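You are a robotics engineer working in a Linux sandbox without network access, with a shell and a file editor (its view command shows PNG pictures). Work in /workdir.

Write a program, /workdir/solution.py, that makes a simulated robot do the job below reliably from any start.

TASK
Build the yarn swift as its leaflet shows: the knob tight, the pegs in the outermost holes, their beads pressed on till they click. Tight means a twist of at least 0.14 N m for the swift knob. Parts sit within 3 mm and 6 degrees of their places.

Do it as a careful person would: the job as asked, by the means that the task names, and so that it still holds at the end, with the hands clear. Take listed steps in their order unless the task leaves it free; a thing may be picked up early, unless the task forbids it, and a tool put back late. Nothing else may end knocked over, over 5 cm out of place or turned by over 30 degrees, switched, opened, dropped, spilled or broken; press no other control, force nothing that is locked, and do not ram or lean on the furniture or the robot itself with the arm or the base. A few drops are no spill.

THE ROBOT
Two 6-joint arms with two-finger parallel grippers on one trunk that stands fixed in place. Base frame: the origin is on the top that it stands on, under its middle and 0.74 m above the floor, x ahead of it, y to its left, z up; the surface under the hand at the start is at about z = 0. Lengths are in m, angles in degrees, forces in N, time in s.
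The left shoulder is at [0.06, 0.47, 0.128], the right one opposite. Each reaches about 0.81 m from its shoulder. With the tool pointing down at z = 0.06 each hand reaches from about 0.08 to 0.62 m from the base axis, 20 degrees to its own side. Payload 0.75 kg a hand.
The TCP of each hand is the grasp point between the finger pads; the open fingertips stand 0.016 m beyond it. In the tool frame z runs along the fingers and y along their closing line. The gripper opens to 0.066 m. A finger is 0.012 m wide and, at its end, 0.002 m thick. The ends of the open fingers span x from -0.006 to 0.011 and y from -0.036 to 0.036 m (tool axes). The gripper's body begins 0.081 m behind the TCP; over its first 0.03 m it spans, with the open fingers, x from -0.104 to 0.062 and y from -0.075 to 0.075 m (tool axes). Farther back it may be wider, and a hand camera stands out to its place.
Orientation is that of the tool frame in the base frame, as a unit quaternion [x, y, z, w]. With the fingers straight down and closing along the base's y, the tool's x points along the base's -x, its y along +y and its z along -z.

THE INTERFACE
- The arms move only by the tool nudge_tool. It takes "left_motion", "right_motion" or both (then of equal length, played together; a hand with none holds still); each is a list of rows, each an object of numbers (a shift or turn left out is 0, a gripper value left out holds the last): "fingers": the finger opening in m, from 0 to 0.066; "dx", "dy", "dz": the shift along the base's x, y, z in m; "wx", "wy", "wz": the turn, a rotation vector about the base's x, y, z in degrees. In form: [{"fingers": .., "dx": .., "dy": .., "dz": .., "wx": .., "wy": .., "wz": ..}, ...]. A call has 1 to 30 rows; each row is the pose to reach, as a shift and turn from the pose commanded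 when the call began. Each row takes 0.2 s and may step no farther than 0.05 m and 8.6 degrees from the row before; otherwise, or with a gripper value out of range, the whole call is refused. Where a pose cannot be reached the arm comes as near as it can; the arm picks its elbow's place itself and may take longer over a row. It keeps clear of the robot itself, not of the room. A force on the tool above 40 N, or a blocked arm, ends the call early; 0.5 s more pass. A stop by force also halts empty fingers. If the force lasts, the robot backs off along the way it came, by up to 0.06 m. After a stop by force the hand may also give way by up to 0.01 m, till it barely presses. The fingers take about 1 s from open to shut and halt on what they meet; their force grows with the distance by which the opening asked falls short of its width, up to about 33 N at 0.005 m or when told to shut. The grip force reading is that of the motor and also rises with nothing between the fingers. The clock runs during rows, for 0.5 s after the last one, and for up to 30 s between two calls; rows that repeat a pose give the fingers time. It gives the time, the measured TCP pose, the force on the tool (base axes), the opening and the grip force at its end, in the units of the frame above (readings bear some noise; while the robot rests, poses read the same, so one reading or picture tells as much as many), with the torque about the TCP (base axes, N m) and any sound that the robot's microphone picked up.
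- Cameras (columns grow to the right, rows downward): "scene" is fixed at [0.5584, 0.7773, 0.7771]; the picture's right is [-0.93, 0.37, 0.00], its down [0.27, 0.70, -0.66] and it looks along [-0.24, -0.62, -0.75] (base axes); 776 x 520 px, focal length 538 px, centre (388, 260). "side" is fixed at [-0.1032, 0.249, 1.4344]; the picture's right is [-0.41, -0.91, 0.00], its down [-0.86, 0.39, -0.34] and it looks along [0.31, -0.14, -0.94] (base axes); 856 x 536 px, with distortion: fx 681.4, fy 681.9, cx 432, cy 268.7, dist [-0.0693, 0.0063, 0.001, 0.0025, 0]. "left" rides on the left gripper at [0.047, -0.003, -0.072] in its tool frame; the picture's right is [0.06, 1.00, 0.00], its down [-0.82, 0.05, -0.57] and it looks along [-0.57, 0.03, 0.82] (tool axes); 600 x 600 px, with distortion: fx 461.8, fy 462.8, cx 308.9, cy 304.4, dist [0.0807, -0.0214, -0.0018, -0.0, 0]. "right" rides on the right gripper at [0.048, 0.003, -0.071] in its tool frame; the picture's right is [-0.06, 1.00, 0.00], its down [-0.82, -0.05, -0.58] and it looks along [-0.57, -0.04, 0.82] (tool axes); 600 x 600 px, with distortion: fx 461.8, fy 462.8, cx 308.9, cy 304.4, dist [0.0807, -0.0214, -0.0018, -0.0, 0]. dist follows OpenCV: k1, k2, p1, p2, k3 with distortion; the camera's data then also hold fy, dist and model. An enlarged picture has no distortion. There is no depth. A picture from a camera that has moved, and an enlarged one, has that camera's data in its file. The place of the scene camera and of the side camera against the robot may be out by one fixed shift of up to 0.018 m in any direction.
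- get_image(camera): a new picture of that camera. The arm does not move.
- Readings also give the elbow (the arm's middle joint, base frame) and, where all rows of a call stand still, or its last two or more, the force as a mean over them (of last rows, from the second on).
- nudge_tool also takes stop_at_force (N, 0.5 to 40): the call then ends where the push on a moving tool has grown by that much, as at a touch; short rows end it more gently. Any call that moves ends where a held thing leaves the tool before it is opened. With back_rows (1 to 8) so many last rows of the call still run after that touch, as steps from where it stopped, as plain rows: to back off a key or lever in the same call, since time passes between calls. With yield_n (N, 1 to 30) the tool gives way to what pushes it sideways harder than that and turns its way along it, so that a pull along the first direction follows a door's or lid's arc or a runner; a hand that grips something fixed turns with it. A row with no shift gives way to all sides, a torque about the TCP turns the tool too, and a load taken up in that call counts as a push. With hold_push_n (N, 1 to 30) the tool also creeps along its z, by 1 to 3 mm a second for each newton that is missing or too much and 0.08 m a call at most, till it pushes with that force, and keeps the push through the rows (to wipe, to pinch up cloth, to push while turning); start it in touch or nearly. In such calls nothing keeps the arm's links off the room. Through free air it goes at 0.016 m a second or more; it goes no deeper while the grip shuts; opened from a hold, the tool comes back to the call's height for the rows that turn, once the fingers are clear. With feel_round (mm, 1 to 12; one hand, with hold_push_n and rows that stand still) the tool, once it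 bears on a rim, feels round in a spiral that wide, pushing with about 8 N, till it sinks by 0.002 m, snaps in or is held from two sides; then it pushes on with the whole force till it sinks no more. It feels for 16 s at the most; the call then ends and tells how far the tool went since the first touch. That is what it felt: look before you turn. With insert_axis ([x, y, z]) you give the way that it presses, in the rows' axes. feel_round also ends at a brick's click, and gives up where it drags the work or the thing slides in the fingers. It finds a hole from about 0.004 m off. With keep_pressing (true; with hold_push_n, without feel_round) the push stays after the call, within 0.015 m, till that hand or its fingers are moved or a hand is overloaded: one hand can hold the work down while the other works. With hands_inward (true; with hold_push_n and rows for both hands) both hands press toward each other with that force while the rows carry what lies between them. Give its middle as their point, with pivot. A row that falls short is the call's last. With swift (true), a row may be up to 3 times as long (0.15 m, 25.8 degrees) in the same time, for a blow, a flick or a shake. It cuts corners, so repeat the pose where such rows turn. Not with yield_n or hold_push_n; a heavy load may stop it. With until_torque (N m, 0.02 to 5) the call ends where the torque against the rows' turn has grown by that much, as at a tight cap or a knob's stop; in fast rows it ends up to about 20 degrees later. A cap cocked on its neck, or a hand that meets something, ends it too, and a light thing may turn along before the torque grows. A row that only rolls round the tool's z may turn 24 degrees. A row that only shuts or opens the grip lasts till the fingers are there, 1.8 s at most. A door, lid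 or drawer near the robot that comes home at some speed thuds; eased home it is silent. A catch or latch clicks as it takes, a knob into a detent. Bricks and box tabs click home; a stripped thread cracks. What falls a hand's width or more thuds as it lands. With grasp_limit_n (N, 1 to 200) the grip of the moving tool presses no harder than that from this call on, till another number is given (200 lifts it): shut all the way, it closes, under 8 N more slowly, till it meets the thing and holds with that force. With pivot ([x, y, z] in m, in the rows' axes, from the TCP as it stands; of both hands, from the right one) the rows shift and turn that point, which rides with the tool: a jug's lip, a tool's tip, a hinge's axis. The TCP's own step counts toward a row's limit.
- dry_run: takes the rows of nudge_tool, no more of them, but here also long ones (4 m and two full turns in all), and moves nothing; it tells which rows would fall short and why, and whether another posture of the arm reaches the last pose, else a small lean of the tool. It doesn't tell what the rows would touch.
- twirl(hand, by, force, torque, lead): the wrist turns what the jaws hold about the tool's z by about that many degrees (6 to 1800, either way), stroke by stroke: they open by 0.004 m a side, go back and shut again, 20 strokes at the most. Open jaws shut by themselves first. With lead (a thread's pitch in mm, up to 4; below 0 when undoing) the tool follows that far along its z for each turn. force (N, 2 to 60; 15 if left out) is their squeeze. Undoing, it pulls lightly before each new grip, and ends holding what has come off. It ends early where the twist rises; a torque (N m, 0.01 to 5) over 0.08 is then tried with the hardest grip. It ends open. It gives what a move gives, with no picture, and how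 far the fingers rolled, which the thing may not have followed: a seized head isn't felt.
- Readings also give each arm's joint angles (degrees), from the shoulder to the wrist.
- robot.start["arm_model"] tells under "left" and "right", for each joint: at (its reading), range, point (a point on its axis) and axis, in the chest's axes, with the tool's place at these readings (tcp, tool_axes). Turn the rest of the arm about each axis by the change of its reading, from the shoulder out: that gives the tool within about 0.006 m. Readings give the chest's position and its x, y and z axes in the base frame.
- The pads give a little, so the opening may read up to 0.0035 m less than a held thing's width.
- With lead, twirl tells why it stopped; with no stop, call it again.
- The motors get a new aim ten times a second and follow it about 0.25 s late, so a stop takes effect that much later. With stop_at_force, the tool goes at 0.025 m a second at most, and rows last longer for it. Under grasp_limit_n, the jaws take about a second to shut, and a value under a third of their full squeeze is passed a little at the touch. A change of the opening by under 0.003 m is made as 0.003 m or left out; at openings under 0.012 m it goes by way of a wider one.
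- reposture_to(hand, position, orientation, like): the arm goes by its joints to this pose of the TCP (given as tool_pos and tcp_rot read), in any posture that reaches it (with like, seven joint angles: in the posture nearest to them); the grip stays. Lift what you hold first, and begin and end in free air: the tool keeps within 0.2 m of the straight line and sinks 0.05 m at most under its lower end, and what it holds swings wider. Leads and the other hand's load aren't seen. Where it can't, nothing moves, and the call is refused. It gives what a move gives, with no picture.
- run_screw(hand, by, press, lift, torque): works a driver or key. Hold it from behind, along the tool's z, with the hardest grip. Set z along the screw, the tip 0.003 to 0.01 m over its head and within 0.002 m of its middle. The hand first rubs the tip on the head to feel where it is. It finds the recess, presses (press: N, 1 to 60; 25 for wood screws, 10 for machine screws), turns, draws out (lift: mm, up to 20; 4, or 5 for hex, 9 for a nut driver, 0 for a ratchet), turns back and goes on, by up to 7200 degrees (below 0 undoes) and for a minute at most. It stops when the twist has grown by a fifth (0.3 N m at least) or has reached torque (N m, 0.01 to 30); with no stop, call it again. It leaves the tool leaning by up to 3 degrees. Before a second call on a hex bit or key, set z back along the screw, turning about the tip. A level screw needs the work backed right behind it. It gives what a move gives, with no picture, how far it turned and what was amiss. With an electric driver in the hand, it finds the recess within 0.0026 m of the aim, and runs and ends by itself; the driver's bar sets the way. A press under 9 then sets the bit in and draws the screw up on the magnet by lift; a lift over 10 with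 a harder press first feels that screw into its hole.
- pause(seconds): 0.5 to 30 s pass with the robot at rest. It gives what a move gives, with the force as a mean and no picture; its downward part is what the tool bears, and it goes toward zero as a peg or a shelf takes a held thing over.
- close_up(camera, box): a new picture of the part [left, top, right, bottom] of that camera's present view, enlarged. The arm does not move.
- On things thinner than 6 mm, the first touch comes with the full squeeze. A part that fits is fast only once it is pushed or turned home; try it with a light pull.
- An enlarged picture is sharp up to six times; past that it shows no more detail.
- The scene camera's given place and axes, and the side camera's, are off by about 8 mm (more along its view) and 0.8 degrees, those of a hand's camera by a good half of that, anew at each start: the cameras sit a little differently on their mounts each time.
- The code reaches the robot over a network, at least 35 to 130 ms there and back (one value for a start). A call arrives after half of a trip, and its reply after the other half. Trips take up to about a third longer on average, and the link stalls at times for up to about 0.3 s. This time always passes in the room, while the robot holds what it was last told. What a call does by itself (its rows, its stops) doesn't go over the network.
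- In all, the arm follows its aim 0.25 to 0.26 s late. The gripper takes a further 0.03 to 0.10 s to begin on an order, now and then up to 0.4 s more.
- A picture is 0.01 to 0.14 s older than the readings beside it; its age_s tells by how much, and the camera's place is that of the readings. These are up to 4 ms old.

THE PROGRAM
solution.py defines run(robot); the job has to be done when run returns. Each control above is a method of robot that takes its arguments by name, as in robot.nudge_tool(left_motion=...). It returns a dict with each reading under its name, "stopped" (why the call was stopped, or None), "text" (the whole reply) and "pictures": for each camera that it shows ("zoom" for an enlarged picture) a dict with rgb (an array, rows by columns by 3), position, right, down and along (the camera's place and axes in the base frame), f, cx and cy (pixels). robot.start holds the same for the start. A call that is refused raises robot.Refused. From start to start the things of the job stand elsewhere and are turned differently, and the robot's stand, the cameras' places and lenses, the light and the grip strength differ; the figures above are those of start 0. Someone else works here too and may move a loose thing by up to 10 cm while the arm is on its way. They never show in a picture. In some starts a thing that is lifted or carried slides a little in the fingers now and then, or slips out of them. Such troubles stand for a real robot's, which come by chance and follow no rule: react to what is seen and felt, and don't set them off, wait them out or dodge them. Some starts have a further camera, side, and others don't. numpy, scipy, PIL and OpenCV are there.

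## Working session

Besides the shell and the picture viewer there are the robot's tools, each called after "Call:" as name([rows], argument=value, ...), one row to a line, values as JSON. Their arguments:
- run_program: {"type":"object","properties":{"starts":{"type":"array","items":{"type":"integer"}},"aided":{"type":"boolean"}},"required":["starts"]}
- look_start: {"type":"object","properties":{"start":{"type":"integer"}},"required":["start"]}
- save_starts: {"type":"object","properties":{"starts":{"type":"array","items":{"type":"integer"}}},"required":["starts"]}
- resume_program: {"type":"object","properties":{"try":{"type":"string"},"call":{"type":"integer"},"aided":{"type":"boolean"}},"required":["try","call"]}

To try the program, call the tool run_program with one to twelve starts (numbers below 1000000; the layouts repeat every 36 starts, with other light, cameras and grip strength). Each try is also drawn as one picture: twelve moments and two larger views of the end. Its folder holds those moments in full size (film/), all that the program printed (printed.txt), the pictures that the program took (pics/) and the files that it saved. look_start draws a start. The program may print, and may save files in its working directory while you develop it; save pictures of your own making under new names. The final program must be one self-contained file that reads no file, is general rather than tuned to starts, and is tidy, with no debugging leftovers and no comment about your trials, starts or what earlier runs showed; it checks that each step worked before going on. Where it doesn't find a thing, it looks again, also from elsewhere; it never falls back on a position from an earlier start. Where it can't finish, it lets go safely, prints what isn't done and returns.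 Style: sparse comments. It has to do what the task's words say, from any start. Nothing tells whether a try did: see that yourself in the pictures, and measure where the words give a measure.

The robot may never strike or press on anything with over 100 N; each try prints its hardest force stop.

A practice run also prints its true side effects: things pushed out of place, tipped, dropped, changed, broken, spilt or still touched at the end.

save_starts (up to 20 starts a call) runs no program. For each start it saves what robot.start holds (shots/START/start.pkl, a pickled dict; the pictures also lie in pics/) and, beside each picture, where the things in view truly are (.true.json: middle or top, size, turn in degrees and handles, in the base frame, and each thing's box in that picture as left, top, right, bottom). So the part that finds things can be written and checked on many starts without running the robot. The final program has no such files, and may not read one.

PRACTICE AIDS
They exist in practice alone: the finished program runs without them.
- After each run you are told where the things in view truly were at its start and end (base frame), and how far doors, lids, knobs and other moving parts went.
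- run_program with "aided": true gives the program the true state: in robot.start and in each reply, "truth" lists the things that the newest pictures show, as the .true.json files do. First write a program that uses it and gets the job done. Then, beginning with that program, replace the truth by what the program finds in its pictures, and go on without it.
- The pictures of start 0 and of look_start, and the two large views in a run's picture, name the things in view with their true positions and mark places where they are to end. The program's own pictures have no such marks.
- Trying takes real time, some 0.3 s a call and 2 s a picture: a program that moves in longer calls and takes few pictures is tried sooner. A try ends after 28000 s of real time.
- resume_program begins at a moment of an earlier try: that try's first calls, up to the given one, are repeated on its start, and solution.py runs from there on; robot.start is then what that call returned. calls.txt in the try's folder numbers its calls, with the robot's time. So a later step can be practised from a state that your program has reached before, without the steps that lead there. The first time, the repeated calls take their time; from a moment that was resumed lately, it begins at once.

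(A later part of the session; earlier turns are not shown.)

```bash
cd /workdir; wc -l src/*; ls dev runs | tail -60; cat src/f_job.py
```

```text
   435 src/a_arm.py
   222 src/b_shapes.py
   278 src/c_view.py
   238 src/d_find.py
   177 src/e_plan.py
  1050 src/f_job.py
  2400 total
038_start21
038_start24
038_start25
038_start26
038_start5
039_start26
040_start25
041_start13
041_start21
041_start25
041_start26
041_start28
041_start29
041_start30
041_start31
042_start32
042_start33
042_start34
042_start37
042_start38
042_start39
042_start40
042_start41
042_start42
042_start43
042_start44
042_start45
043_start45
044_start46
044_start47
044_start48
044_start49
044_start50
044_start51
044_start52
044_start53
044_start54
044_start55
044_start56
044_start57
045_start46
045_start48
045_start53
045_start58
045_start59
045_start60
045_start61
045_start62
045_start63
045_start64
045_start65
045_start66
046_start67
046_start68
046_start69
046_start70
046_start71
046_start72
046_start73
046_start74

SPINDLE_TOP, SPINDLE_STEP, TENON, PIN = .1177, .106, .011, .008
SWEEP, GRIP_ON_ARM, PLAY = .165, .06, 2.7
MEETING = np.array([.27, 0, .3])
# How far above their seats some parts are let go.
LET_GO = {'column': .013, 'orange arm': .0105}


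def on_top(peg):
    return Part('bead', peg.world((peg.shape.height - PIN) * UP), peg.R)


class Job(Scene):
    # Bearing from the shoulder, distance, height and pitch of the hand for the views over the table.
    OVERVIEWS = (10, .16, .3, 0), (68, .16, .3, 0), (86, .28, .3, -8), (55, .27, .32, -15), (22, .3, .3, -8)
    FOOT_VIEWS = (-60, -10, .3), (0, -35, .36), (60, -20, .26), (110, 10, .3), (0, 5, .26)

    def __init__(self, robot):
        self.link = Link(robot)
        super().__init__([Arm(self.link, 'right'), Arm(self.link, 'left')])
        self.foot, self.pegs, self.beads, self.clicked = None, {}, {}, set()

    def find(self, kind, parts=None):
        return [part for part in (self.loose if parts is None else parts) if part.kind == kind]

    def cross(self):
        return [part for part in self.swift if part.is_bar or part.kind in ('peg', 'bead')]

    def look(self, arm, screened=True):
        other = self.other(arm)
        p, R = other.pose()
        screens = [np.array(np.meshgrid(*zip(*box))).reshape(3, -1).T @ R.T + p for box in zip(*hand_boxes(other.gap()))]
        arm.carry()
        return View(arm, self.link.call('get_image', camera=arm.name)['pictures'][arm.name], screens if screened else ())

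    def look_at(self, arm, X, *wishes):
        self.travel(arm, self.viewpoint(arm, X, *wishes), OPEN)
        return self.look(arm)

    def overviews(self, arm, turned=0):
        views = []
        for angle, distance, height, pitch in self.OVERVIEWS:
            angle = (angle + turned) * arm.side
            p = arm.shoulder * FLAT + distance * heading(angle) + height * UP
            self.travel(arm, arm.solve(p, tool_axes(angle, pitch)), OPEN)
            views.append(self.look(arm))
        return views

    def survey(self):
        """Calibrates both arms on the foot, then maps the table and finds the parts."""
        views, sightings, waiting = [], [], []
        for turned, arm in product((0, -20, 15), self.arms):
            if turned and not waiting:
                break
            views += self.overviews(arm, turned)
            sightings += [(view, spot_foot(view)) for view in views[-len(self.OVERVIEWS):]]
            waiting += [] if turned else [arm]
            while waiting and any(foot for _, foot in sightings):
                arm = waiting.pop()
                for wishes in self.FOOT_VIEWS:
                    middle = np.median([foot.p for _, foot in sightings if foot], axis=0) * FLAT
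                    views.append(self.look_at(arm, middle, *wishes))
                    sightings.append((views[-1], spot_foot(views[-1])))
        if waiting:
            raise Failed('the foot was not found')
        self.foot = calibrate_roughly(self.arms, [(view, foot) for view, foot in sightings if foot])
        calibrate(self.arms, views, [self.foot], (5, 3, 2))
        self.table = Table(views)
        self.swift, self.loose = [self.foot], detect(views, KIT, self.table, [self.foot])
        calibrate(self.arms, views, self.swift + self.loose, (4, 3, 2, 2))
        self.fixed = np.vstack([self.POLE, self.table.balls(self.swift + self.loose)])
        for arm in self.arms:
            arm.table_colour = np.median([view.table for view in views if view.arm is arm], axis=0)
        for kind, count in KIT.items():
            for _ in range(count - len(self.find(kind))):
                missing = Part(kind, np.mean([part.p for part in self.find(kind) or self.swift], axis=0))
                self.search(missing)
                self.loose.append(missing)
        for peg in self.find('peg'):
            self.confirm(self.look_at(self.lookouts(peg.p)[0], peg.middle(), 0, -10), peg)

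    def confirm(self, view, part):
        """Whether the view shows the part about where it was; updates its place."""
        others, guesses = [other for other in self.loose + self.swift if other is not part], [copy(part)]
        if part.kind == 'peg' and not part.fallen():
            guesses = [part.moved(shift) for shift in grid(.0105, .0035)]
            scores = [fit([view], [guess], [.002, .002, 0, 0, 0, 0], others, reaches=(9, 6, 4, 3, 2)) - .2 for guess in guesses]
        else:
            relocate([view], guesses, .009, others)
            if part.kind == 'peg':
                guesses.append(end_for_end(guesses[0]))
            scores = [merit([view], guess, others) - .03 * k for k, guess in enumerate(guesses)]
        best = guesses[np.argmax(scores)]
        trace('confirm', best, score=max(scores), both=np.array(scores[:2]) / 1000)
        if max(scores) >= .3:
            part.p, part.R = best.p, best.R
        return max(scores) >= .3

    def lookouts(self, X):
        arms = [arm for arm in self.arms if arm is not self.helper and arm.load is None]
        return sorted(arms, key=lambda arm: abs(norm((arm.shoulder - X) * FLAT) - .3))

    def vantages(self, spot):
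        """Ever more views: of a spot from three sides, of the whole table, and of each part of it."""
        arms = self.lookouts(spot)
        for aside, pitch in (0, 0), (70, -20), (-70, -20):
            yield [self.look_at(arms[0], spot, aside, pitch, .38)]
        for arm in arms:
            yield self.overviews(arm)
        for x in .3, .1, .5:
            spots = np.array([(x, y, 0) for y in (-.3, -.1, .1, .3)])
            yield [self.look_at(self.lookouts(X)[0], X, aside, -10, .38) for X in spots for aside in (-75, 75)]

    def search(self, part):
        """Finds a part that is not where it was, standing or fallen."""
        known, views = [other for other in self.loose + self.swift * (part is not self.foot) if other is not part], []
        for more in self.vantages(part.middle() * FLAT + .03 * UP):
            views = (views + more)[-8:]
            if part.lost and len(views) < 3:
                continue
            places = detect(views, {part.kind: 1}, self.table, known, True)
            if part.lost:
                places += places_aloft(views, part.kind, self.table, known)
            found = max(places, key=lambda place: place.score, default=None)
            trace('found', found, scores=np.array([place.score for place in places]) / 10)
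            if found and found.score > (.2 if part is self.foot else .4):
                if found.kind == 'peg' and found.fallen():
                    found = max(found, end_for_end(found), key=lambda guess: merit(views, guess, known))
                part.unsure |= part.kind in ('bead', 'knob') and (part.lost or part.fallen() or found.fallen())
                part.p, part.R, part.shape, part.hold, part.lost = found.p, found.R, found.shape, found.hold, False
                return
        raise Failed(f'the {part.kind} was not found')

    def examine(self, part):
        """Looks all round a bead or the knob for its bore, to learn which way up it lies."""
        arm, spot = self.lookouts(part.p)[0], part.middle()
        views = [self.look_at(arm, spot, aside, -20, .18) for aside in (-110, 0, 110)]
        bore = find_bore(views, part, [other for other in self.loose + self.swift if other is not part])
        part.unsure = bore is None
        part.face(UP if part.unsure else -bore)

    def show(self, arm):
        """Shows the held bead to the other hand's camera, to learn how it has rolled."""
        bead, other = arm.load, self.other(arm)
        R, S = tool_axes(90 * arm.side, -70), tool_axes(90 * other.side, -70)
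        self.travel(arm, arm.solve(MEETING - R @ arm.middle(), R))
        self.travel(other, other.solve(MEETING - S @ (other.mount[0] + .2 * SIGHT), S), OPEN)
        self.check_load(self.look(arm))
        view = self.look(other, False)
        bore = find_bore([view], likeliest([view], [bead], grid(.024, .002, view.R.T[:2]), 1)[0], [])
        bead.unsure = bore is None
        if bore is not None:
            arm.take(bead.face(-bore))
        trace('load', bead, arm=arm, unsure=bead.unsure, lean=180 - tilt_of(arm.load_axes))
        self.park(other)
        self.park(arm)

    def hand_over(self, giver):
        """Passes a bar that lay the wrong way up to the other hand, which takes it from its top side."""
        bar, taker, hold = giver.load, self.other(giver), HOLDS[giver.load.kind]
        ways = [tool_axes(90 * taker.side, -90) @ rot_z(roll) @ tool_axes(0) @ giver.load_axes.T for roll in (90, -90)]
        R = max(ways, key=lambda R: giver.slack(giver.solve(MEETING - R @ giver.offset, R)) - 50 * R[2, 2])
        self.travel(giver, giver.solve(MEETING - R @ giver.offset, R))
        self.check_load(self.look(giver))
        pads, seen = np.array([.002, 0, hold.bite]), copy(bar)
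        S = min(tool_axes(0), tool_axes(180), key=lambda S: abs(taker.solve(MEETING, bar.R @ S)[5]))

        def pose(back):
            return seen.world((hold.height + back) * UP) - seen.R @ S @ pads, seen.R @ S

        self.travel(taker, taker.solve(*pose(.1)), .056)
        for back in .07, .04:
            taker.move(*pose(back))
            view = self.look(taker, False)
            seen, = likeliest([view], [seen], grid(back / 4, .003, seen.R.T), 1)
            met = fit([view], [seen], [.004, .004, .004, 2, 2, 2], (), seen.middle(), reaches=(14, 9, 6, 4, 3, 2))
            trace('confirm', seen, met=met, d=seen.p - bar.p, turned=tilt_between(seen.R, bar.R))
        if met > .4:
            taker.move(*pose(0))
            taker.reach(pads, seen.world(hold.height * UP), seen.R @ S, .002)
            trace('over', seen, arm=taker, miss=taker.point(pads) - seen.world(hold.height * UP))
        if met <= .4 or abs(taker.grip(0) - hold.width) > .005:
            taker.grip(.056)
            taker.back_off(.08)
            raise Failed(f'the {bar.kind} was not handed over')
        bar.p, bar.R, bar.hold, giver.load = seen.p, seen.R, hold, None
        taker.take(bar)
        giver.grip(.056)
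        giver.back_off(.07)
        self.park(giver)
        self.check_load(self.look(taker))
        return taker

    def pick(self, part, make_plan):
        """Takes a part as planned; one that has fallen over or lies awkwardly is first set down anew."""
        for _ in range(7):
            plan = self.grab(part, make_plan)
            arm, upright = plan.arm, plan.arm.load_axes[2, 2] < -.5
            if plan.direct or part.kind == 'peg' and upright and arm in self.builders(part, self.foot.p):
                return arm
            arm.rise(.03)
            if part.is_bar and not upright:
                return self.hand_over(arm)
            self.put_down(arm)
        raise Failed(f'the {part.kind} does not stand up')

    def plan_grab(self, part, make_plan):
        """The plan asked for, else any grip; where there is none, with less room and with the cross turned."""
        for cramped in range(4):
            part.cramped = cramped
            if cramped == 2:
                self.uncover(part)
            plan = not part.fallen() and make_plan() or not self.on_spindle(part) and self.plan_turn(part, self.lookouts(part.p))
            if plan and (plan.cost < 25 or cramped == 3):
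                return plan
        raise Failed(f'the {part.kind} is out of reach')

    def grab(self, part, make_plan):
        """Grips a part, and plans anew whenever it turns out to lie elsewhere; returns the plan."""
        for tries in range(5):
            if part.unsure:
                self.examine(part)
            plan = self.plan_grab(part, make_plan)
            arm, planned = plan.arm, copy(part)
            self.travel(arm, arm.solve(plan.p + hover(plan.R) * UP, plan.R), opening_for(part))
            if not self.confirm(self.look(arm), part):
                part.lost = tries > 1 and part is not self.foot
                self.search(part)
            elif norm(part.p - planned.p) < .005:
                break
        else:
            raise Failed(f'the {part.kind} keeps moving')
        R = part.R @ planned.R.T @ plan.R
        pads = plan.offset + plan.R.T @ planned.R[:, 2] * part.hold.height
        X = part.world(UP * part.hold.height)
        arm.move(X + .004 * UP - R @ pads, R)
        arm.settle(pads, X, .001)
        trace('over', part, arm=arm, miss=arm.point(pads) - X, plan=plan)
        if norm(arm.point(pads) - X) > .006:
            raise Failed(f'the hand does not get down to the {part.kind}')
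        if not -.006 < arm.grip(0) - part.hold.width < .002:
            raise Failed(f'the {part.kind} was not gripped')
        arm.take(part)
        part.cramped = 0
        if part is not self.foot:
            self.check_load(self.look(arm), True)
        return plan

    def measure_load(self, view, fresh=False):
        """Measures how the load lies in the fingers now; tells whether it was seen."""
        arm, part = view.arm, view.arm.load
        if not arm.holds():
            raise Failed(f'the {part.kind} has slipped out')
        was, met = arm.middle(), fit_load(view, part)
        trace('load', part, arm=arm, met=met, moved=(part.middle() - arm.point(was)) @ arm.pose()[1])
        if met < .7 * part.shape.plain:
            arm.carry()
            return False
        arm.take(part)
        # A bead that has slid may have rolled too.
        part.unsure |= part.kind == 'bead' and not fresh and (abs(arm.middle() - was) > [.003, .003, .0013]).any()
        return True

    def check_load(self, view, fresh=False):
        if not self.measure_load(view, fresh):
            raise Failed(f'the {view.arm.load.kind} is not seen in the fingers')

    def release(self, arm, rise):
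        part = arm.load
        arm.grip(min(part.hold.width + .014, OPEN))
        arm.load = None
        arm.rise(rise)

    def upright(self, arm, axis=UP):
        """Tool axes, near the present ones, that set the load along an axis."""
        R = arm.pose()[1]
        return align(R @ arm.load_axes[:, 2], axis) @ R

    def put_down(self, arm, *spots):
        """Sets the load on the table, as upright as the hand can turn it."""
< truncated lines 349-803 >
...              break
            self.track(view, .009, 45)
        else:
            raise Failed('the cross is not where it was')
        start = self.cross_yaw() + 90 * end
        angle = wrap(toward - start)
        arm.move(*self.straddle(start))
        arm.follow([[arm.joints(), *[arm.solve(*self.straddle(a)) for a in start + np.linspace(0, angle, 20)]]], .008)
        self.spin(self.cross(), angle)

    def uncover(self, part):
        """Turns the cross, as far as it turns freely, until a part beneath it lies midway between two arms."""
        if len(self.cross()) < 2 or norm(part.p - self.foot.p) > SWEEP + .1 or part.p[2] > .05:
            return
        arm, yaw, tall = self.lookouts(self.foot.p)[0], self.cross_yaw(), self.tall()
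        least = min(self.room(tall, yaw), .008)
        angles = [a for end in (90, -90) for a in takewhile(lambda a: self.room(tall, yaw + a) >= least, range(0, end, end // 18))]
        angle = max(angles, key=lambda a: self.room(part.balls(), yaw + a) - abs(a) / 1e4)
        if angle:
            end = round((bearing(arm.shoulder - self.foot.p) - yaw - angle / 2) / 90)
            self.swing(arm, end, yaw + 90 * end + angle)
            arm.rise(.04)
            self.track(self.look(arm), 0, 12)

    def steady(self, helper, ends):
        """Turns one of these ends of the cross to the other hand and holds it there; returns that end."""
        def remaining(end):
            return ((wanted - self.cross_yaw() - 90 * end) * helper.side + 35) % 360 - 35

        wanted = bearing(self.other(helper).shoulder - helper.shoulder)
        self.track(self.look_at(helper, self.hub(), 0, -10, .26), .009, 45)
        while True:
            end = min(ends, key=remaining)
            later = max(int((remaining(end) - 10) // 90), 0)
            self.swing(helper, end + 2 + later * helper.side, wanted + 180)
            if not later:
                break
            helper.rise(.04)
        self.helper = helper
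        if abs(helper.grip(0) - Bar.width) > .004:
            raise Failed('the cross was not gripped')
        # Lifting this arm takes up the play, so that the far end does not give way.
        tipped = self.find('teal arm', self.swift)[0].R[:, 2] @ heading(wanted)
        height = helper.pose()[0][2] + (GRIP_ON_ARM + .028) * (np.radians(PLAY) - tipped)
        for lift in np.arange(.003, .0091, .0015):
            if helper.pose()[0][2] < height - .0005:
                helper.press(-lift, 2)
        helper.relax()
        trace('lifted', arm=helper, short=height * UP - helper.pose()[0] * UP, tipped=np.degrees(tipped))
        self.track(self.look(helper), 0, 6)
        return end

    def let_go_of_cross(self):
        helper = self.helper
        try:
            self.park(self.other(helper))
        finally:
            self.helper = None
            helper.relax()
            helper.grip(.044)
            helper.rise(.045)

    def hole(self, end):
        bar = self.find('orange arm' if end % 2 else 'teal arm', self.swift)[0]
        outward = np.sign(bar.R[:, 0] @ heading(self.cross_yaw() + 90 * end))
        return Part('peg', bar.world(np.array([outward * Bar.HOLES[-1], 0, .0048])), bar.R)

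    def tip(self, end, view=None):
        """The place of a bead on that peg, which leans as the view shows."""
        peg = copy(self.pegs[end])
        if view:
            others = [part for part in self.loose + self.swift if part is not self.pegs[end]]
            met = fit([view], [peg], [.0004, .0004, .0006, 1.5, 1.5, 0], others, reaches=(14, 10, 7, 4, 2.5, 2))
            trace('peg', peg, met=met)
        return on_top(peg)

    def bring_over(self, arm, place, depth):
        rim = [part for part in self.swift if part.is_bar or norm((part.p - place.p) * FLAT) < .02]
        placing = self.placing(arm, place.world(depth * UP), arm.offset, self.upright(arm, place.R[:, 2]), opening_for(place),
                               self.obstacles(arm, rim), rises=(0, .028, -depth))
        if placing is NOWHERE:
            raise Failed(f'no room to mount the {place.kind}')
        self.travel(arm, arm.solve(placing.p + .028 * UP, placing.R))

    def approach(self, arm, X, offset, height, parts, gap):
        """Brings a point of the empty hand that high over X, on these parts; returns the tool axes."""
        placing = self.placing(arm, X, offset, tool_axes(0), gap, self.obstacles(arm, parts))
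        if placing is NOWHERE:
            raise Failed(f'no room over the {parts[0].kind}')
        self.travel(arm, arm.solve(placing.p + height * UP, placing.R), gap)
        return placing.R

    def take_next(self, kind):
        """Takes a part of a kind: one that blocks the cross, else the nearest that is easy to take."""
        def plan(part):
            return self.plan_mount(part, self.foot.p, self.obstacles(without=[part]))

        def blocks(part):
            return any(z + r > .07 and norm([x, y, 0] - self.foot.p) - r < SWEEP + .008 for x, y, z, r in part.balls())

        parts = sorted(self.find(kind), key=lambda part: (not blocks(part), part.tries, norm(part.p - self.foot.p)))
        part = next((part for part in parts if blocks(part) or (way := plan(part)) and way.cost < 15), parts[0])
        part.tries += 1
        arm = self.pick(part, lambda: plan(part))
        arm.rise(.025, .008)
        return arm

    def fetch(self, kind):
        """Has a hand wait out of the way with a peg or a bead, held so that it can be mounted."""
        for _ in range(4):
            arm = next((arm for arm in self.arms if arm.load), None) or self.take_next(kind)
            self.park(arm)
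            self.check_load(self.look(arm))
            if arm.load.unsure:
                self.show(arm)
            fit_to_mount = arm.load_axes[2, 2] < -.7 and arm.slid() < .012 and not arm.load.unsure
            if arm in self.builders(arm.load, self.foot.p) and (kind == 'peg' or fit_to_mount):
                return arm, arm.load
            self.put_down(arm)
        raise Failed(f'no {kind} can be held the right way up')

    def set_pegs(self):
        while len(self.pegs) < 4:
            arm, peg = self.fetch('peg')
            end = self.steady(self.other(arm), set(range(4)) - set(self.pegs))
            self.bring_over(arm, self.hole(end), TENON)
            self.leave(arm, self.insert(arm, partial(self.hole, end), TENON, 0, 3), .06)
            self.pegs[end] = peg
            self.let_go_of_cross()

    def set_beads(self):
        while len(self.clicked) < 4:
            waiting = set(self.beads) - self.clicked
            if waiting:
                arm = self.builders(self.beads[min(waiting)], self.foot.p)[0]
                end = self.steady(self.other(arm), waiting)
            else:
                arm, bead = self.fetch('bead')
                end = self.steady(self.other(arm), set(self.pegs) - set(self.beads))
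                self.bring_over(arm, self.tip(end), PIN)
                self.link.sounds = ''
                self.leave(arm, self.perch(arm, end), .03)
                self.beads[end] = bead
            self.click(arm, end)
            self.let_go_of_cross()

    def click(self, arm, end):
        """Presses a bead home with the fingertips, while the other hand weighs on the cross."""
        bead, tips = self.beads[end], np.array([.002, 0, .016 + Bead.height])
        R = align(arm.pose()[1][:, 2], -UP) @ arm.pose()[1]
        if norm(arm.pose()[0] - bead.p) > .08:
            R = self.approach(arm, bead.p, tips, .012, [bead], .04)
            self.track(self.look(arm), .006, 6)
        arm.move(bead.p + .006 * UP - R @ tips, R, fingers=.008)
        arm.settle(tips, bead.p + .005 * UP, .001, .002)
        self.helper.press(.004)
        for depth in np.arange(.009, .034, .004):
            miss = arm.point(tips) - bead.p
            if 'snap' in self.link.sounds or miss[2] < -.016 or norm(miss[:2]) > .008 or arm.read('wrist_force')[2] > 31:
                break
            arm.press(depth)
            trace('press', bead, arm=arm, miss=arm.point(tips) - bead.p, heard=self.link.sounds.strip(), Fh=self.helper.read('wrist_force'))
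        arm.move(bead.p + .012 * UP - R @ tips, R, .007)
        self.helper.relax()
        arm.grip(.04)
        view = self.look(arm)
        self.track(view, .006, 6)
        bead.p = self.tip(end).p
        if not self.shows(view, bead):
            self.unmount(bead)
            raise Failed('the bead has come off')
        if 'snap' not in self.link.sounds:
            raise Failed('the bead did not click')
        self.clicked.add(end)

    def lean(self, view, end):
        """How far that peg, with its bead, leans in its hole; None if the view does not show it there."""
        def leaning(angles):
            return [copy(place).shift(mouth, np.r_[0, 0, 0, angles]) for place in places]

        self.track(view, .006, 6)
        parts = [group[end] for group in (self.pegs, self.beads) if end in group]
        hole, others = self.hole(end), [part for part in self.loose + self.swift if part not in parts]
        mouth, places = hole.world(TENON * UP), [hole, on_top(hole)][:len(parts)]
        guesses = max(map(leaning, grid(24, 3)), key=lambda guesses: sum(view.match(g, np.zeros((1, 3)), others) for g in guesses))
        met = fit([view], guesses, [.001, .001, .001, 2, 2, 0], others, mouth, reaches=(10, 7, 4, 2.5, 2))
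        trace('peg', guesses[0], met=met, lean=tilt_of(hole.R.T @ guesses[0].R), off=guesses[0].world(TENON * UP) - mouth)
        if met < .4:
            return None
        for part, guess in zip(parts, guesses):
            part.p, part.R = guess.p, guess.R
        return tilt_of(hole.R.T @ guesses[0].R)

    def straighten(self, end):
        """Takes a leaning peg by its top and rocks it upright."""
        for arm in self.arms:
            if arm.load:
                self.put_down(arm)
        peg, pads, top = self.pegs[end], np.array([.002, 0, .007]), UP * (.093 if end in self.beads else .072)
        arm = self.builders(peg, self.foot.p)[0]
        self.steady(self.other(arm), {end})
        R = self.approach(arm, peg.world(top), pads, .045, [peg, self.beads.get(end)], .05)
        if self.lean(self.look(arm), end) is not None:
            arm.move(peg.world(top) - R @ pads, R)
            arm.grip(0)
            arm.reach(pads, self.hole(end).world(top), R, .001)
            arm.press(.005)
            arm.relax()
            arm.grip(.05)
            arm.rise(.045)
        self.let_go_of_cross()

    def inspect(self):
        """Checks that every peg stands upright in its hole, with its bead."""
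        for end, peg in self.pegs.items():
            for aside in 0, 50, -50, 0:
                lean = self.lean(self.look_at(self.lookouts(peg.p)[0], peg.p, aside, -10, .3), end)
                if lean is not None and lean < 4.5:
                    break
                if lean is not None:
                    self.straighten(end)
            else:
                raise Failed('a peg does not stand upright')

    def lift_hands(self):
        for arm in sorted(self.arms, key=lambda arm: arm is self.helper):
            p = arm.pose()[0]
            arm.carry()
            arm.relax()
            if arm is self.helper:
                self.let_go_of_cross()
                continue
            if arm.holds() and arm.load in self.find('knob') and self.on_spindle(arm.load) and not arm.tug():
                self.mount(arm.load, Part('knob', self.foot.p + arm.load.p * UP))
            if arm.load in self.swift or not arm.holds():
                if arm.load in self.loose:
                    arm.load.lost = True
                arm.load = None
                arm.grip(min(arm.gap() + .014, OPEN))
            over_spindle = norm((p - self.foot.p) * FLAT) < .04
            arm.rise(max(.17 * over_spindle - p[2], .04 * (p[2] < .22)))

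    def recover(self):
        """Brings the hands clear, finds the swift and what was lost, and sets down what has to be taken anew."""
        self.lift_hands()
        self.find_swift()
        for arm in self.arms:
            keep = arm.load and (arm.load.kind == 'peg' or arm.load.kind == 'bead' and arm.load.unsure)
            if arm.load and not (self.measure_load(self.look(arm)) and keep):
                self.put_down(arm)
        for part in [part for part in self.loose if part.lost]:
            self.search(part)
            if part.p[2] > .015:
                self.adopt(part)

    def find_swift(self):
        arm = min(self.arms, key=lambda arm: (arm.load is not None, norm(arm.shoulder - self.foot.p)))
        if self.other(arm).load:
            self.park(self.other(arm))
        if self.track(self.look_at(arm, self.hub(), 0, -10, .3), .02, 90) < .5:
            was = self.foot.p
            self.search(self.foot)
            for part in self.swift[1:]:
                part.p = part.p + self.foot.p - was
            self.track(self.look_at(arm, self.hub(), 0, -10, .3), .009, 90)

    def attempt(self, step):
        """Does a step; gives up after several failures with no part mounted in between."""
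        failures, best = 0, 0
        while True:
            try:
                if failures and self.swift:
                    self.recover()
                if failures > 1 and step == self.set_beads:
                    self.inspect()
                return step()
            except (Failed, ValueError):
                trace('FAILED ' + str(sys.exc_info()[1])[:150], tb=traceback.format_exc()[-60:] * (sys.exc_info()[0] is not Failed))
                failures = 1 if len(self.swift) > best else failures + 1
                best = max(best, len(self.swift))
                if failures > 6:
                    raise

    def stand_down(self):
        """Lets go of everything safely and parks the arms."""
        with suppress(Failed):
            if self.swift:
                self.lift_hands()
        for arm in self.arms:
            with suppress(Failed, ValueError):
                if arm.load:
                    self.put_down(arm)
            with suppress(Failed):
                self.park(arm)

    def steps(self):
        return [('find the parts', self.survey), *[(f'mount the {kind}', partial(self.stack, kind)) for kind in SEATS],
                ('tighten the knob', self.screw), ('set the pegs', self.set_pegs), ('press on the beads', self.set_beads),
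                ('check the pegs', self.inspect)]

    def work(self, steps):
        for k, (_, step) in enumerate(steps):
            try:
                self.attempt(step)
            except (Failed, ValueError) as failure:
                print(f'Stopped, as {failure}. Not done: {", ".join(name for name, _ in steps[k:])}.')
                self.stand_down()
                return
        for arm in self.arms:
            with suppress(Failed):
                self.park(arm)


def run(robot):
    job = Job(robot)
    job.work(job.steps())
```

```bash
cd /workdir; sed -n 275,520p src/f_job.py
```

```text
        """Tool axes, near the present ones, that set the load along an axis."""
        R = arm.pose()[1]
        return align(R @ arm.load_axes[:, 2], axis) @ R

    def put_down(self, arm, *spots):
        """Sets the load on the table, as upright as the hand can turn it."""
        part, leaning = arm.load, tilt_of(tool_axes(0) @ arm.load_axes)
        tilts = {'bead': [0, *range(30, 181, 15)], 'peg': [90]}.get(part.kind, [0, 90, 180])
        choices = ((self.resting(arm, spot, tilt), spot, tilt) for tilt in tilts if abs(tilt - leaning) < 56
                   for spot in chain(spots, self.spots_for(part, self.foot.p, [arm])))
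        placing, spot, tilt = next((choice for choice in choices if choice[0].cost < 8), (NOWHERE, None, None))
        if placing is NOWHERE:
            raise Failed(f'no room to put the {part.kind} down')
        self.travel(arm, arm.solve(placing.p + .03 * UP, placing.R))
        self.measure_load(self.look(arm))
        goal = copy(part).lay(spot, bearing(part.R[:, 2]), tilt)
        R = self.upright(arm, goal.R[:, 2])
        X = spot + UP * max(goal.middle()[2], tips_below(arm.middle(), R) + .001)
        arm.move(X + .003 * UP - R @ arm.middle(), R)
        arm.settle(arm.middle(), X - .001 * UP, .003)
        arm.carry()
        trace('put', part, arm=arm, tilt=tilt, cost=placing.cost, miss=part.middle() - X, pitch=180 - tilt_of(R))
        part.lay(part.middle(), bearing(part.R[:, 2]), tilt)
        part.unsure |= part.kind == 'bead' and leaning > 25
        self.release(arm, hover(R))
        if not self.confirm(self.look(arm), part):
            self.search(part)

    def choose_site(self):
        """Where the foot should stand: in reach of both hands, with room for the cross to turn."""
        start, sites = self.foot.p, self.foot.p + grid(.26, .01)
        small = [part for part in self.loose if not part.is_bar and part.kind != 'peg']
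        first_peg = min(self.find('peg'), key=lambda peg: norm(peg.p - start))
        balls = self.obstacles(without=[first_peg, *small, *self.swift])
        balls = balls[norm(balls[:, :2] - start[:2]) < .5]
        low, high = balls[balls[:, 2] < .03], balls[abs(balls[:, 2] - .1) < .025 + balls[:, 3]]

        def way(X):
            return segment_distance(X * FLAT, start, sites[:, None])

        sliding = (way(low[:, :3]) - low[:, 3]).min(1) - .065
        turning = (cdist(sites[:, :2], high[:, :2]) - high[:, 3]).min(1) - SWEEP
        reach = {arm: norm((sites - arm.shoulder) * FLAT) for arm in self.arms}
        bars = np.mean([part.p for part in self.loose if part.is_bar], axis=0)
        helper = min(self.arms, key=lambda arm: norm(arm.shoulder - bars))
        cost = (2 * norm(sites - start) + .3 * (norm(sites - start) > 0)
                + 1000 * np.maximum(min(sliding[len(sites) // 2], .012) - sliding, 0)
                + 300 * np.maximum(.014 - turning, 0) + 15 * np.maximum(.04 - turning, 0)
                + 200 * np.maximum(reach[helper] - .535, 0) + 200 * np.maximum(reach[self.other(helper)] - .61, 0)
                + 10 * np.maximum(np.maximum(*reach.values()) - .52, 0) + .5 * (np.maximum(*reach.values()) > .54)
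                + .3 * (way(np.array([part.p for part in small])) < .095).sum(1)
                + .45 * (norm(sites - first_peg.p * FLAT) < SWEEP + .02))
        return sites[cost.argmin()]

    def builders(self, part, site):
        """The arms that may mount a part; pegs and beads need the other one to steady the cross."""
        near = [arm for arm in self.arms if norm((arm.shoulder - site) * FLAT) < .552]
        return near if part.kind == 'knob' else self.arms if part.kind in SEATS else [self.other(arm) for arm in near]

    def plan_mount(self, part, site, balls):
        if part.kind not in SEATS:
            # With the hand pitched far the other way, its camera would see a peg end on.
            pitches = (*range(0, -51, -10), 10) if part.kind == 'peg' else PITCHES
            return self.plan(part, balls, None, self.builders(part, site), pitches=pitches)
        return self.plan(part, balls, site + SPINDLE_TOP * UP, self.builders(part, site),
                         (0, .022, SEATS[part.kind] - SPINDLE_TOP), [0] if part.kind == 'knob' else PITCHES)

    def handy(self, part, site, stand_in=None):
        """Whether a part is out of the foot's way and can be taken when its turn comes."""
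        if norm(site - self.foot.p) > .005 and segment_distance(part.p, self.foot.p, site) < .075 + part.shape.radius:
            return False
        levels = {'column': [], 'ring': [], 'bead': np.arange(.09, .19, .016)}.get(part.kind, [.09])
        if len(levels) and norm(part.p - site) < SWEEP:
            return False
        if part.fallen():
            return False
        gone = [other for other in self.loose if list(KIT).index(other.kind) < list(KIT).index(part.kind)]
        balls = np.vstack([self.obstacles(without=[part, stand_in, *gone, *self.swift]), Part('foot', site).balls(),
                           *[ball_ring(site + z * UP, SWEEP - .005, .012) for z in levels]])
        plan = self.plan_mount(part, site, balls)
        return plan is not None and plan.cost < (4 if stand_in else 9)

    def free_spots(self, part, site):
        """Bare places on the table, off the foot's way, with the roomy ones near the part first."""
        cells = self.table.cells[::4, ::4].reshape(-1, 3)
        cells = cells[self.table.at(self.table.room, cells) > .07]
        balls = self.obstacles(without=[part])
        balls = balls[balls[:, 2] < .1]
        room = (cdist(cells[:, :2], balls[:, :2]) - balls[:, 3]).min(1)
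        reach = np.min([abs(norm((cells - arm.shoulder) * FLAT) - .35) for arm in self.builders(part, site)], axis=0)
        roomy = SWEEP if part.is_bar else .07 + .06 * part.fallen()
        cost = norm(cells - part.p) + 3 * np.maximum(reach - .12, 0) + 6 * np.maximum(roomy - room, 0)
        free = (room > .04) & (segment_distance(cells, self.foot.p, site) > .11)
        return cells[free][np.argsort(cost[free])]

    def spots_for(self, part, site, arms):
        """Handy spots to which one of these arms can bring a part, then those where the other hand can take over."""
        def within(arms, spot):
            return any(norm((spot - arm.shoulder) * FLAT) < (.55 if part.kind == 'knob' else .66) for arm in arms)

        def can_bring(spot):
            return arms[0].load is part or part.fallen() or self.plan(part, balls, spot, arms)

        balls, taker = self.obstacles(without=[part]), [self.other(arms[0])]
        spots = [spot for spot in self.free_spots(part, site) if within(arms, spot)]
        outer = [spot for spot in spots if norm(spot - site) > SWEEP + .06 and within(self.builders(part, site), spot)]
        for spot in outer[:40]:
            if self.handy(Part(part.kind, spot, rot_z(bearing(part.R[:, 0]))), site, part) and can_bring(spot):
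                yield spot
        for spot in [spot for spot in spots if len(arms) == 1 and within(taker, spot)][:40]:
            if can_bring(spot) and self.plan(Part(part.kind, spot), balls, None, taker):
                yield spot

    def clear_away(self, part, site):
        def plan(target, arms):
            return self.plan(part, self.obstacles(without=[part]), target, arms)

        reaching = [arm for arm in self.arms if part.fallen() or plan(None, [arm])]
        spot = next(self.spots_for(part, site, reaching), None) if reaching else None
        if spot is None:
            raise Failed(f'the {part.kind} cannot be cleared away')
        trace('away', part, spot=spot)
        arm = self.pick(part, lambda: plan(spot, self.arms))
        arm.rise(.02)
        self.put_down(arm, spot)

    def slide_foot(self, site):
        foot, was = self.foot, self.foot.p.copy()
        arm = self.pick(foot, lambda: self.plan(foot, self.obstacles(without=[foot]), site, rises=(0, .04, .09)))
        if norm(foot.p - was) < .01:
            arm.reach(arm.offset, site, arm.pose()[1], .004, FLAT)
            arm.relax()
            arm.carry()
            foot.p, foot.R = foot.p * FLAT, np.eye(3)
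        self.release(arm, .095)
        if not self.confirm(self.look_at(arm, foot.p), foot):
            self.search(foot)

    def make_room(self):
        """Clears the place where the swift is to stand, and slides the foot there."""
        site = self.choose_site()
        for _ in range(14):
            trace('site', self.foot, site=site)
            movable = [part for part in self.loose if not part.is_bar and part.kind != 'peg']
            awkward = next((part for part in movable if not self.handy(part, site)), None)
            if awkward:
                self.clear_away(awkward, site)
            elif norm(site - self.foot.p) > .005:
                self.slide_foot(site)
                site = self.choose_site()
                site = site if norm(site - self.foot.p) > .015 else self.foot.p
            else:
                return

    def hub(self):
        return self.foot.p + (SEATS['teal arm'] + Bar.height / 2) * UP

    def cross_yaw(self):
        return bearing(self.find('teal arm', self.swift)[0].R[:, 0])

    def spin(self, parts, angle):
        for part in parts:
            part.shift(self.hub(), np.r_[0, 0, 0, 0, 0, angle])

    def track(self, view, shift=0, swing=0):
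        """Updates where the swift stands and how its cross is turned and tipped; tells how well it fits."""
        cross, others = self.cross(), self.loose + self.swift
        post = [part for part in self.swift if part not in cross]
        if shift:
            relocate([view], post, shift, others)
        met = fit([view], post, [.0015, .0015, 0, 0, 0, 0], others)
        if cross:
            bars, was = [part for part in cross if part.is_bar], copy(cross[0])
            back = self.hub() - was.world(Bar.height / 2 * UP)
            for bar in bars:
                bar.p = bar.p + back
            angles, scores = np.arange(-swing, swing + .1, 1.5), []
            for angle in angles:
                self.spin(bars, angle)
                scores.append(sum(view.match(bar, np.zeros((1, 3)))[0] for bar in bars) - abs(angle) / 1000)
                self.spin(bars, -angle)
            self.spin(bars, angles[np.argmax(scores)])
            met = fit([view], bars, [.0005, .0005, .0004, 1.5, 1.5, 2], others, self.hub(), reaches=(12, 8, 5, 3, 2))
            drift = (bars[0].world(Bar.height / 2 * UP) - self.hub()) * FLAT
            for part in post * int(met > .6 and norm(drift) > .003):
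                part.p = part.p + drift
            excess = unit(np.cross(bars[0].R[:, 2], UP)) * max(tilt_of(bars[0].R) - PLAY - .5, 0)
            for bar in bars:
                bar.shift(self.hub(), np.r_[0, 0, 0, excess])
            for part in cross[len(bars):]:
                part.p, part.R = bars[0].world(was.local(part.p)), bars[0].R @ was.R.T @ part.R
        trace('track', self.foot, met=met, cross=cross, drift=drift if cross else 0)
        return met

    def sight(self, arm, needed=.5):
        """Measures the load and the swift in one picture."""
        view = self.look(arm)
        self.check_load(view)
        if self.track(view) < .7 and self.track(view, 0, 3) < needed and self.track(view, .012, 12) < needed:
            raise Failed('the swift is not where it was')
        return view

    def aim(self, arm, place, depth):
        """Brings the load just over the mouth that lies depth above its place; returns that mouth and the tool axes."""
        X, R = place.world(depth * UP), self.upright(arm, place.R[:, 2])
        if place.kind == 'orange arm':
            R = rot_z(wrap(bearing(place.R[:, 0]) - bearing(R @ arm.load_axes[:, 0]), 180)) @ R
        arm.move(X + .006 * UP - R @ arm.offset, R, .007)
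        arm.settle(arm.offset, X + .004 * UP, .0006, .002)
        trace('aim', arm.load, arm=arm, miss=arm.point(arm.offset) - X, X=X)
        return X, R

    def insert(self, arm, seat, depth, short, tries):
        """Feels the load into a mouth that lies depth above its seat, then slides it to that short of the seat."""
        load = arm.load
        for _ in range(4):
            self.sight(arm)
            if load.kind != 'peg' and (arm.slid() > .012 or tilt_of(load.R) > 14):
                break
            X, R = self.aim(arm, seat(), depth)
            entered = arm.rub(arm.offset, X, tries)
            trace('in' if entered else 'out', load, arm=arm, miss=arm.point(arm.offset) - X, x=R[:2, 0] / 100)
            if entered:
                self.lower(arm, seat().world(short * UP), R, tries)
                self.sight(arm, .25)
                miss = seat().local(load.p) - short * UP
                trace('down', load, miss=miss)
                if max(norm(miss[:2]), miss[2]) < .0035:
                    return seat()
            arm.move(X + .026 * UP - R @ arm.offset, R, .007)
        raise Failed(f'the {load.kind} would not go on')

    def perch(self, arm, end):
        """Lets a bead down over its pin, without the rubbing that would roll it in the fingers."""
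        bead = arm.load
        # The picture is least sure along the tool's x.
        for aside in 0, .001, -.001, 0, .0005, -.0005:
            tip = self.tip(end, self.sight(arm))
            if bead.unsure:
                break
            X, R = self.aim(arm, tip.moved(aside * arm.pose()[1][:, 0]), PIN)
            entered = arm.peck(arm.offset, X)
            trace('in' if entered else 'out', bead, arm=arm, miss=arm.point(arm.offset) - X, x=R[:2, 0] / 100)
            if entered:
                self.lower(arm, tip.world(.002 * UP), R, 0)
                self.check_load(self.look(arm))
```

```bash
cd /workdir; sed -n 520,740p src/f_job.py
```

```text
                self.check_load(self.look(arm))
                trace('down', bead, miss=tip.local(bead.p))
                if tip.local(bead.p)[2] < .005 and not bead.unsure:
                    return tip
            arm.move(X + .026 * UP - R @ arm.offset, R, .007)
        bead.unsure = True
        raise Failed('the bead would not go on')

    def lower(self, arm, X, R, tries):
        """Slides the engaged load down to X, working it free where it catches."""
        caught = 0
        while arm.point(arm.offset)[2] > X[2] + .0025 and caught < tries // 2:
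            P = arm.point(arm.offset)
            z = max(X[2] - .003, P[2] - (.035 if P[2] < SPINDLE_STEP - .004 else .016))
            arm.move(X * FLAT + z * UP - R @ arm.offset, R, .008)
            P = arm.point(arm.offset)
            trace('lower', arm.load, arm=arm, miss=P - X)
            if P[2] < max(z + .005, X[2] + .0025):
                continue
            caught += 1
            arm.relax()
            if arm.load.kind == 'orange arm' and caught % 2 == 0:
                arm.press(.006)
                for angle in 3, -6, 9, -6:
                    arm.roll(angle, 2)
            else:
                arm.rub(arm.offset, X * FLAT + P[2] * UP, 4)

    def shows(self, view, part):
        """Whether the view shows a part of the swift in its place; a bead may lean aside with its peg."""
        guess, others = copy(part), [other for other in self.loose + self.swift if other is not part]
        lean, is_bead = 1.5 * (part.kind == 'peg'), part.kind == 'bead'
        if is_bead:
            relocate([view], [guess], .008, others, .001)
        met = fit([view], [guess], [.001, .001, .001, lean, lean, part.is_bar], others, reaches=(10, 7, 4, 2.5, 2))
        trace('seated', guess, met=met, d=guess.p - part.p)
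        if met < part.shape.plain or abs(guess.p - part.p)[2] > (.007 if is_bead else .0035):
            return False
        if is_bead:
            part.p = guess.p + (guess.p - view.p) * (part.p - guess.p)[2] / (guess.p - view.p)[2]
        return True

    def leave(self, arm, place, rise):
        """Lets go of the load, and counts it as mounted if it is then seen in its place."""
        part = arm.load
        arm.relax()
        self.release(arm, rise)
        self.mount(part, place)
        view = self.look(arm)
        self.track(view, .006, 6)
        if not self.shows(view, part):
            self.unmount(part)
            raise Failed(f'the {part.kind} is not in its place')

    def mount(self, part, place):
        part.p, part.R = place.p, place.R
        self.loose.remove(part)
        self.swift.append(part)

    def on_spindle(self, part):
        return part.kind not in ('peg', 'bead') and norm((part.p - self.foot.p) * FLAT) < .008 and part.p[2] < SPINDLE_TOP

    def tap(self, bar):
        """Presses down the high side of a bar that has caught aslant on the spindle."""
        arm, tips = self.lookouts(bar.p)[0], np.array([.002, 0, .016])
        X = bar.world(np.r_[np.sign(bar.R[2, 0]) * .035, np.clip(bar.R[2, 1] / 5, -.009, .009), Bar.height])
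        R = self.approach(arm, X, tips, .02, [bar, *self.swift], .008)
        arm.move(X * FLAT + (SEATS[bar.kind] + Bar.height - .006) * UP - R @ tips, R, .004)
        arm.rise(.05)

    def adopt(self, part):
        """Counts a part as mounted if it has turned up in its place."""
        if part.kind in SEATS:
            seat = Part(part.kind, self.foot.p + SEATS[part.kind] * UP, rot_z(bearing(part.R[:, 0])))
            if part.kind != 'knob' and norm(part.p - seat.p) < .004 and tilt_of(part.R) < (4 if part.is_bar else 8):
                self.mount(part, seat)
            elif part.is_bar and self.on_spindle(part) and part.p[2] < seat.p[2] + .012:
                part.lost = True
                self.tap(part)
                raise Failed(f'the {part.kind} is caught on the spindle')
            return
        group, place = (self.pegs, self.hole) if part.kind == 'peg' else (self.beads, self.tip)
        for end in set(range(4) if part.kind == 'peg' else self.pegs) - set(group):
            if norm(part.p - place(end).p) < .008 and not part.fallen():
                group[end], part.unsure = part, False
                self.mount(part, part)

    def unmount(self, part):
        self.swift.remove(part)
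        self.loose.append(part)
        self.beads = {end: bead for end, bead in self.beads.items() if bead is not part}
        part.lost = True

    def tall(self):
        """Balls around whatever stands as high as the cross."""
        balls = self.obstacles(without=self.swift)
        return balls[abs(balls[:, 2] - .09) < .01 + balls[:, 3]]

    def room(self, balls, yaw, bars=2):
        """How far the balls are, from above, from a cross so turned."""
        halves = [SWEEP * heading(yaw + 90 * k) for k in range(bars)]
        return max(min((segment_distance((balls[:, :3] - self.foot.p) * FLAT, -half, half) - balls[:, 3]).min()
                       for half in halves) - Bar.width / 2, .001)

    def bar_yaws(self, bar):
        """Directions in which to lay a bar on the spindle."""
        if bar.kind == 'orange arm':
            return self.cross_yaw() + np.array([90, 270])
        tall, second = self.tall(), self.find('orange arm')[0].balls()
        return min(range(0, 180, 5), key=lambda yaw: 1 / self.room(tall, yaw) + 1 / self.room(second, yaw, 1)) + np.array([0, 180])

    def stack(self, kind):
        """Puts a part over the spindle."""
        if not self.find(kind):
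            return
        if kind == 'column':
            self.make_room()
        part = self.find(kind)[0]
        arm = self.pick(part, lambda: self.plan_mount(part, self.foot.p, self.obstacles(without=[part])))
        arm.rise(.02)
        R = self.upright(arm)
        turns = self.bar_yaws(part) - bearing(R @ arm.load_axes[:, 0]) if part.is_bar else ANY_TURN
        yaw = 0

        def seat():
            return Part(kind, self.foot.p + SEATS[kind] * UP, rot_z(self.cross_yaw() + 90 if kind == 'orange arm' else yaw))

        placing = self.placing(arm, self.foot.p + SPINDLE_TOP * UP, arm.offset, R, opening_for(part), self.obstacles(arm, self.swift),
                               turns, (0, .022, SEATS[kind] - SPINDLE_TOP), -160 * (kind == 'knob'))
        if placing is NOWHERE:
            raise Failed(f'no room to mount the {kind}')
        self.travel(arm, arm.solve(placing.p + .022 * UP, placing.R))
        yaw = bearing(placing.R @ arm.load_axes[:, 0])
        depth = SPINDLE_TOP - SEATS[kind] - Bar.height / 2 * (kind == 'orange arm')
        place = self.start_thread(arm, seat, depth) if kind == 'knob' else self.insert(arm, seat, depth, LET_GO.get(kind, 0), 8)
        self.leave(arm, place, max(.135 - arm.pose()[0][2], 0) + .025)

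    def start_thread(self, arm, seat, depth):
        """Feels the knob onto the spindle and gives it its first turn, until it stands a light pull."""
        knob = arm.load
        for _ in range(3):
            self.sight(arm)
            if arm.slid() > .012 or tilt_of(knob.R) > 14:
                break
            X, _ = self.aim(arm, seat(), depth)
            arm.rub(arm.offset, X, 8, .0012)
            trace('in', knob, arm=arm, miss=arm.point(arm.offset) - X)
            arm.press(.004)
            roll = arm.command[5]
            if arm.roll(162 - roll, 14, until_torque=.12):
                # Cocked on the thread: undo the turn.
                arm.roll(roll - arm.command[5], 14)
            if not arm.tug():
                self.sight(arm, .25)
                return seat().moved(.006 * UP)
            arm.rise(.018, .007)
            arm.roll(roll - arm.command[5])
        knob.unsure = True
        raise Failed('the knob has not taken the thread')

    def screw(self):
        """Turns the knob home, stroke by stroke."""
        knob = self.find('knob', self.swift)[0]
        arm = min(self.arms, key=lambda arm: norm(arm.pose()[0] - knob.p) if norm(arm.pose()[0] - knob.p) < .1
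                  else norm(arm.shoulder - knob.p))
        offset, idle = UP * (knob.hold.height + knob.hold.bite), []
        q = arm.solve(knob.p + offset + .02 * UP, tool_axes(bearing(knob.p - arm.shoulder)))
        self.travel(arm, np.r_[q[:5], -160], .05)
        for _ in range(12):
            view = self.look(arm)
            if self.track(view, .009, 6) < .5:
                raise Failed('the swift is not where it was')
            met = fit([view], [knob], [0, 0, .001, 0, 0, 0])
            trace('knob', knob, met=met, arm=arm)
            R = align(arm.pose()[1][:, 2], -UP) @ arm.pose()[1]
            arm.move(knob.p + offset, R)
            arm.settle(offset, knob.p, .0006, .002)
            if abs(arm.grip(0) - knob.hold.width) > .005:
                raise Failed('the knob was not gripped')
            stopped = arm.roll(162 - arm.command[5], 14, until_torque=.12)
            trace('stroke', knob, arm=arm, stopped=stopped)
            if stopped:
                break
            idle.append(arm.read('wrist_torque')[2])
            knob.p = knob.p - .001 * UP
            arm.grip(.05)
            arm.roll(-160 - arm.command[5])
        else:
            raise Failed('the knob does not get tight')
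        twist = 0
        for _ in range(6):
            if twist < .2:
                arm.roll(2, 1)
                twist = arm.read('wrist_torque')[2] - np.median(idle or [.15])
                trace('tight', knob, arm=arm)
        arm.relax()
        arm.grip(.05)
        arm.rise(.04)
        knob.p = self.foot.p + SEATS['knob'] * UP
        view = self.look(arm)
        self.track(view, .012, 12)
        if twist < .2 or not self.shows(view, knob):
            raise Failed('the knob is not tight')

    def straddle(self, angle):
        """The pose of a hand over the arm of the cross that points that way."""
        return self.hub() + GRIP_ON_ARM * heading(angle) + .012 * UP, tool_axes(angle + 180)

    def swing(self, arm, end, toward):
        """Straddles that end of the cross and turns it to a bearing."""
        for _ in range(3):
            p, R = self.straddle(self.cross_yaw() + 90 * end)
            self.travel(arm, arm.solve(p + .04 * UP, R), .044)
            view = self.look(arm)
            if self.track(view, 0, 15) > .4:
                break
            self.track(view, .009, 45)
        else:
            raise Failed('the cross is not where it was')
        start = self.cross_yaw() + 90 * end
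        angle = wrap(toward - start)
```

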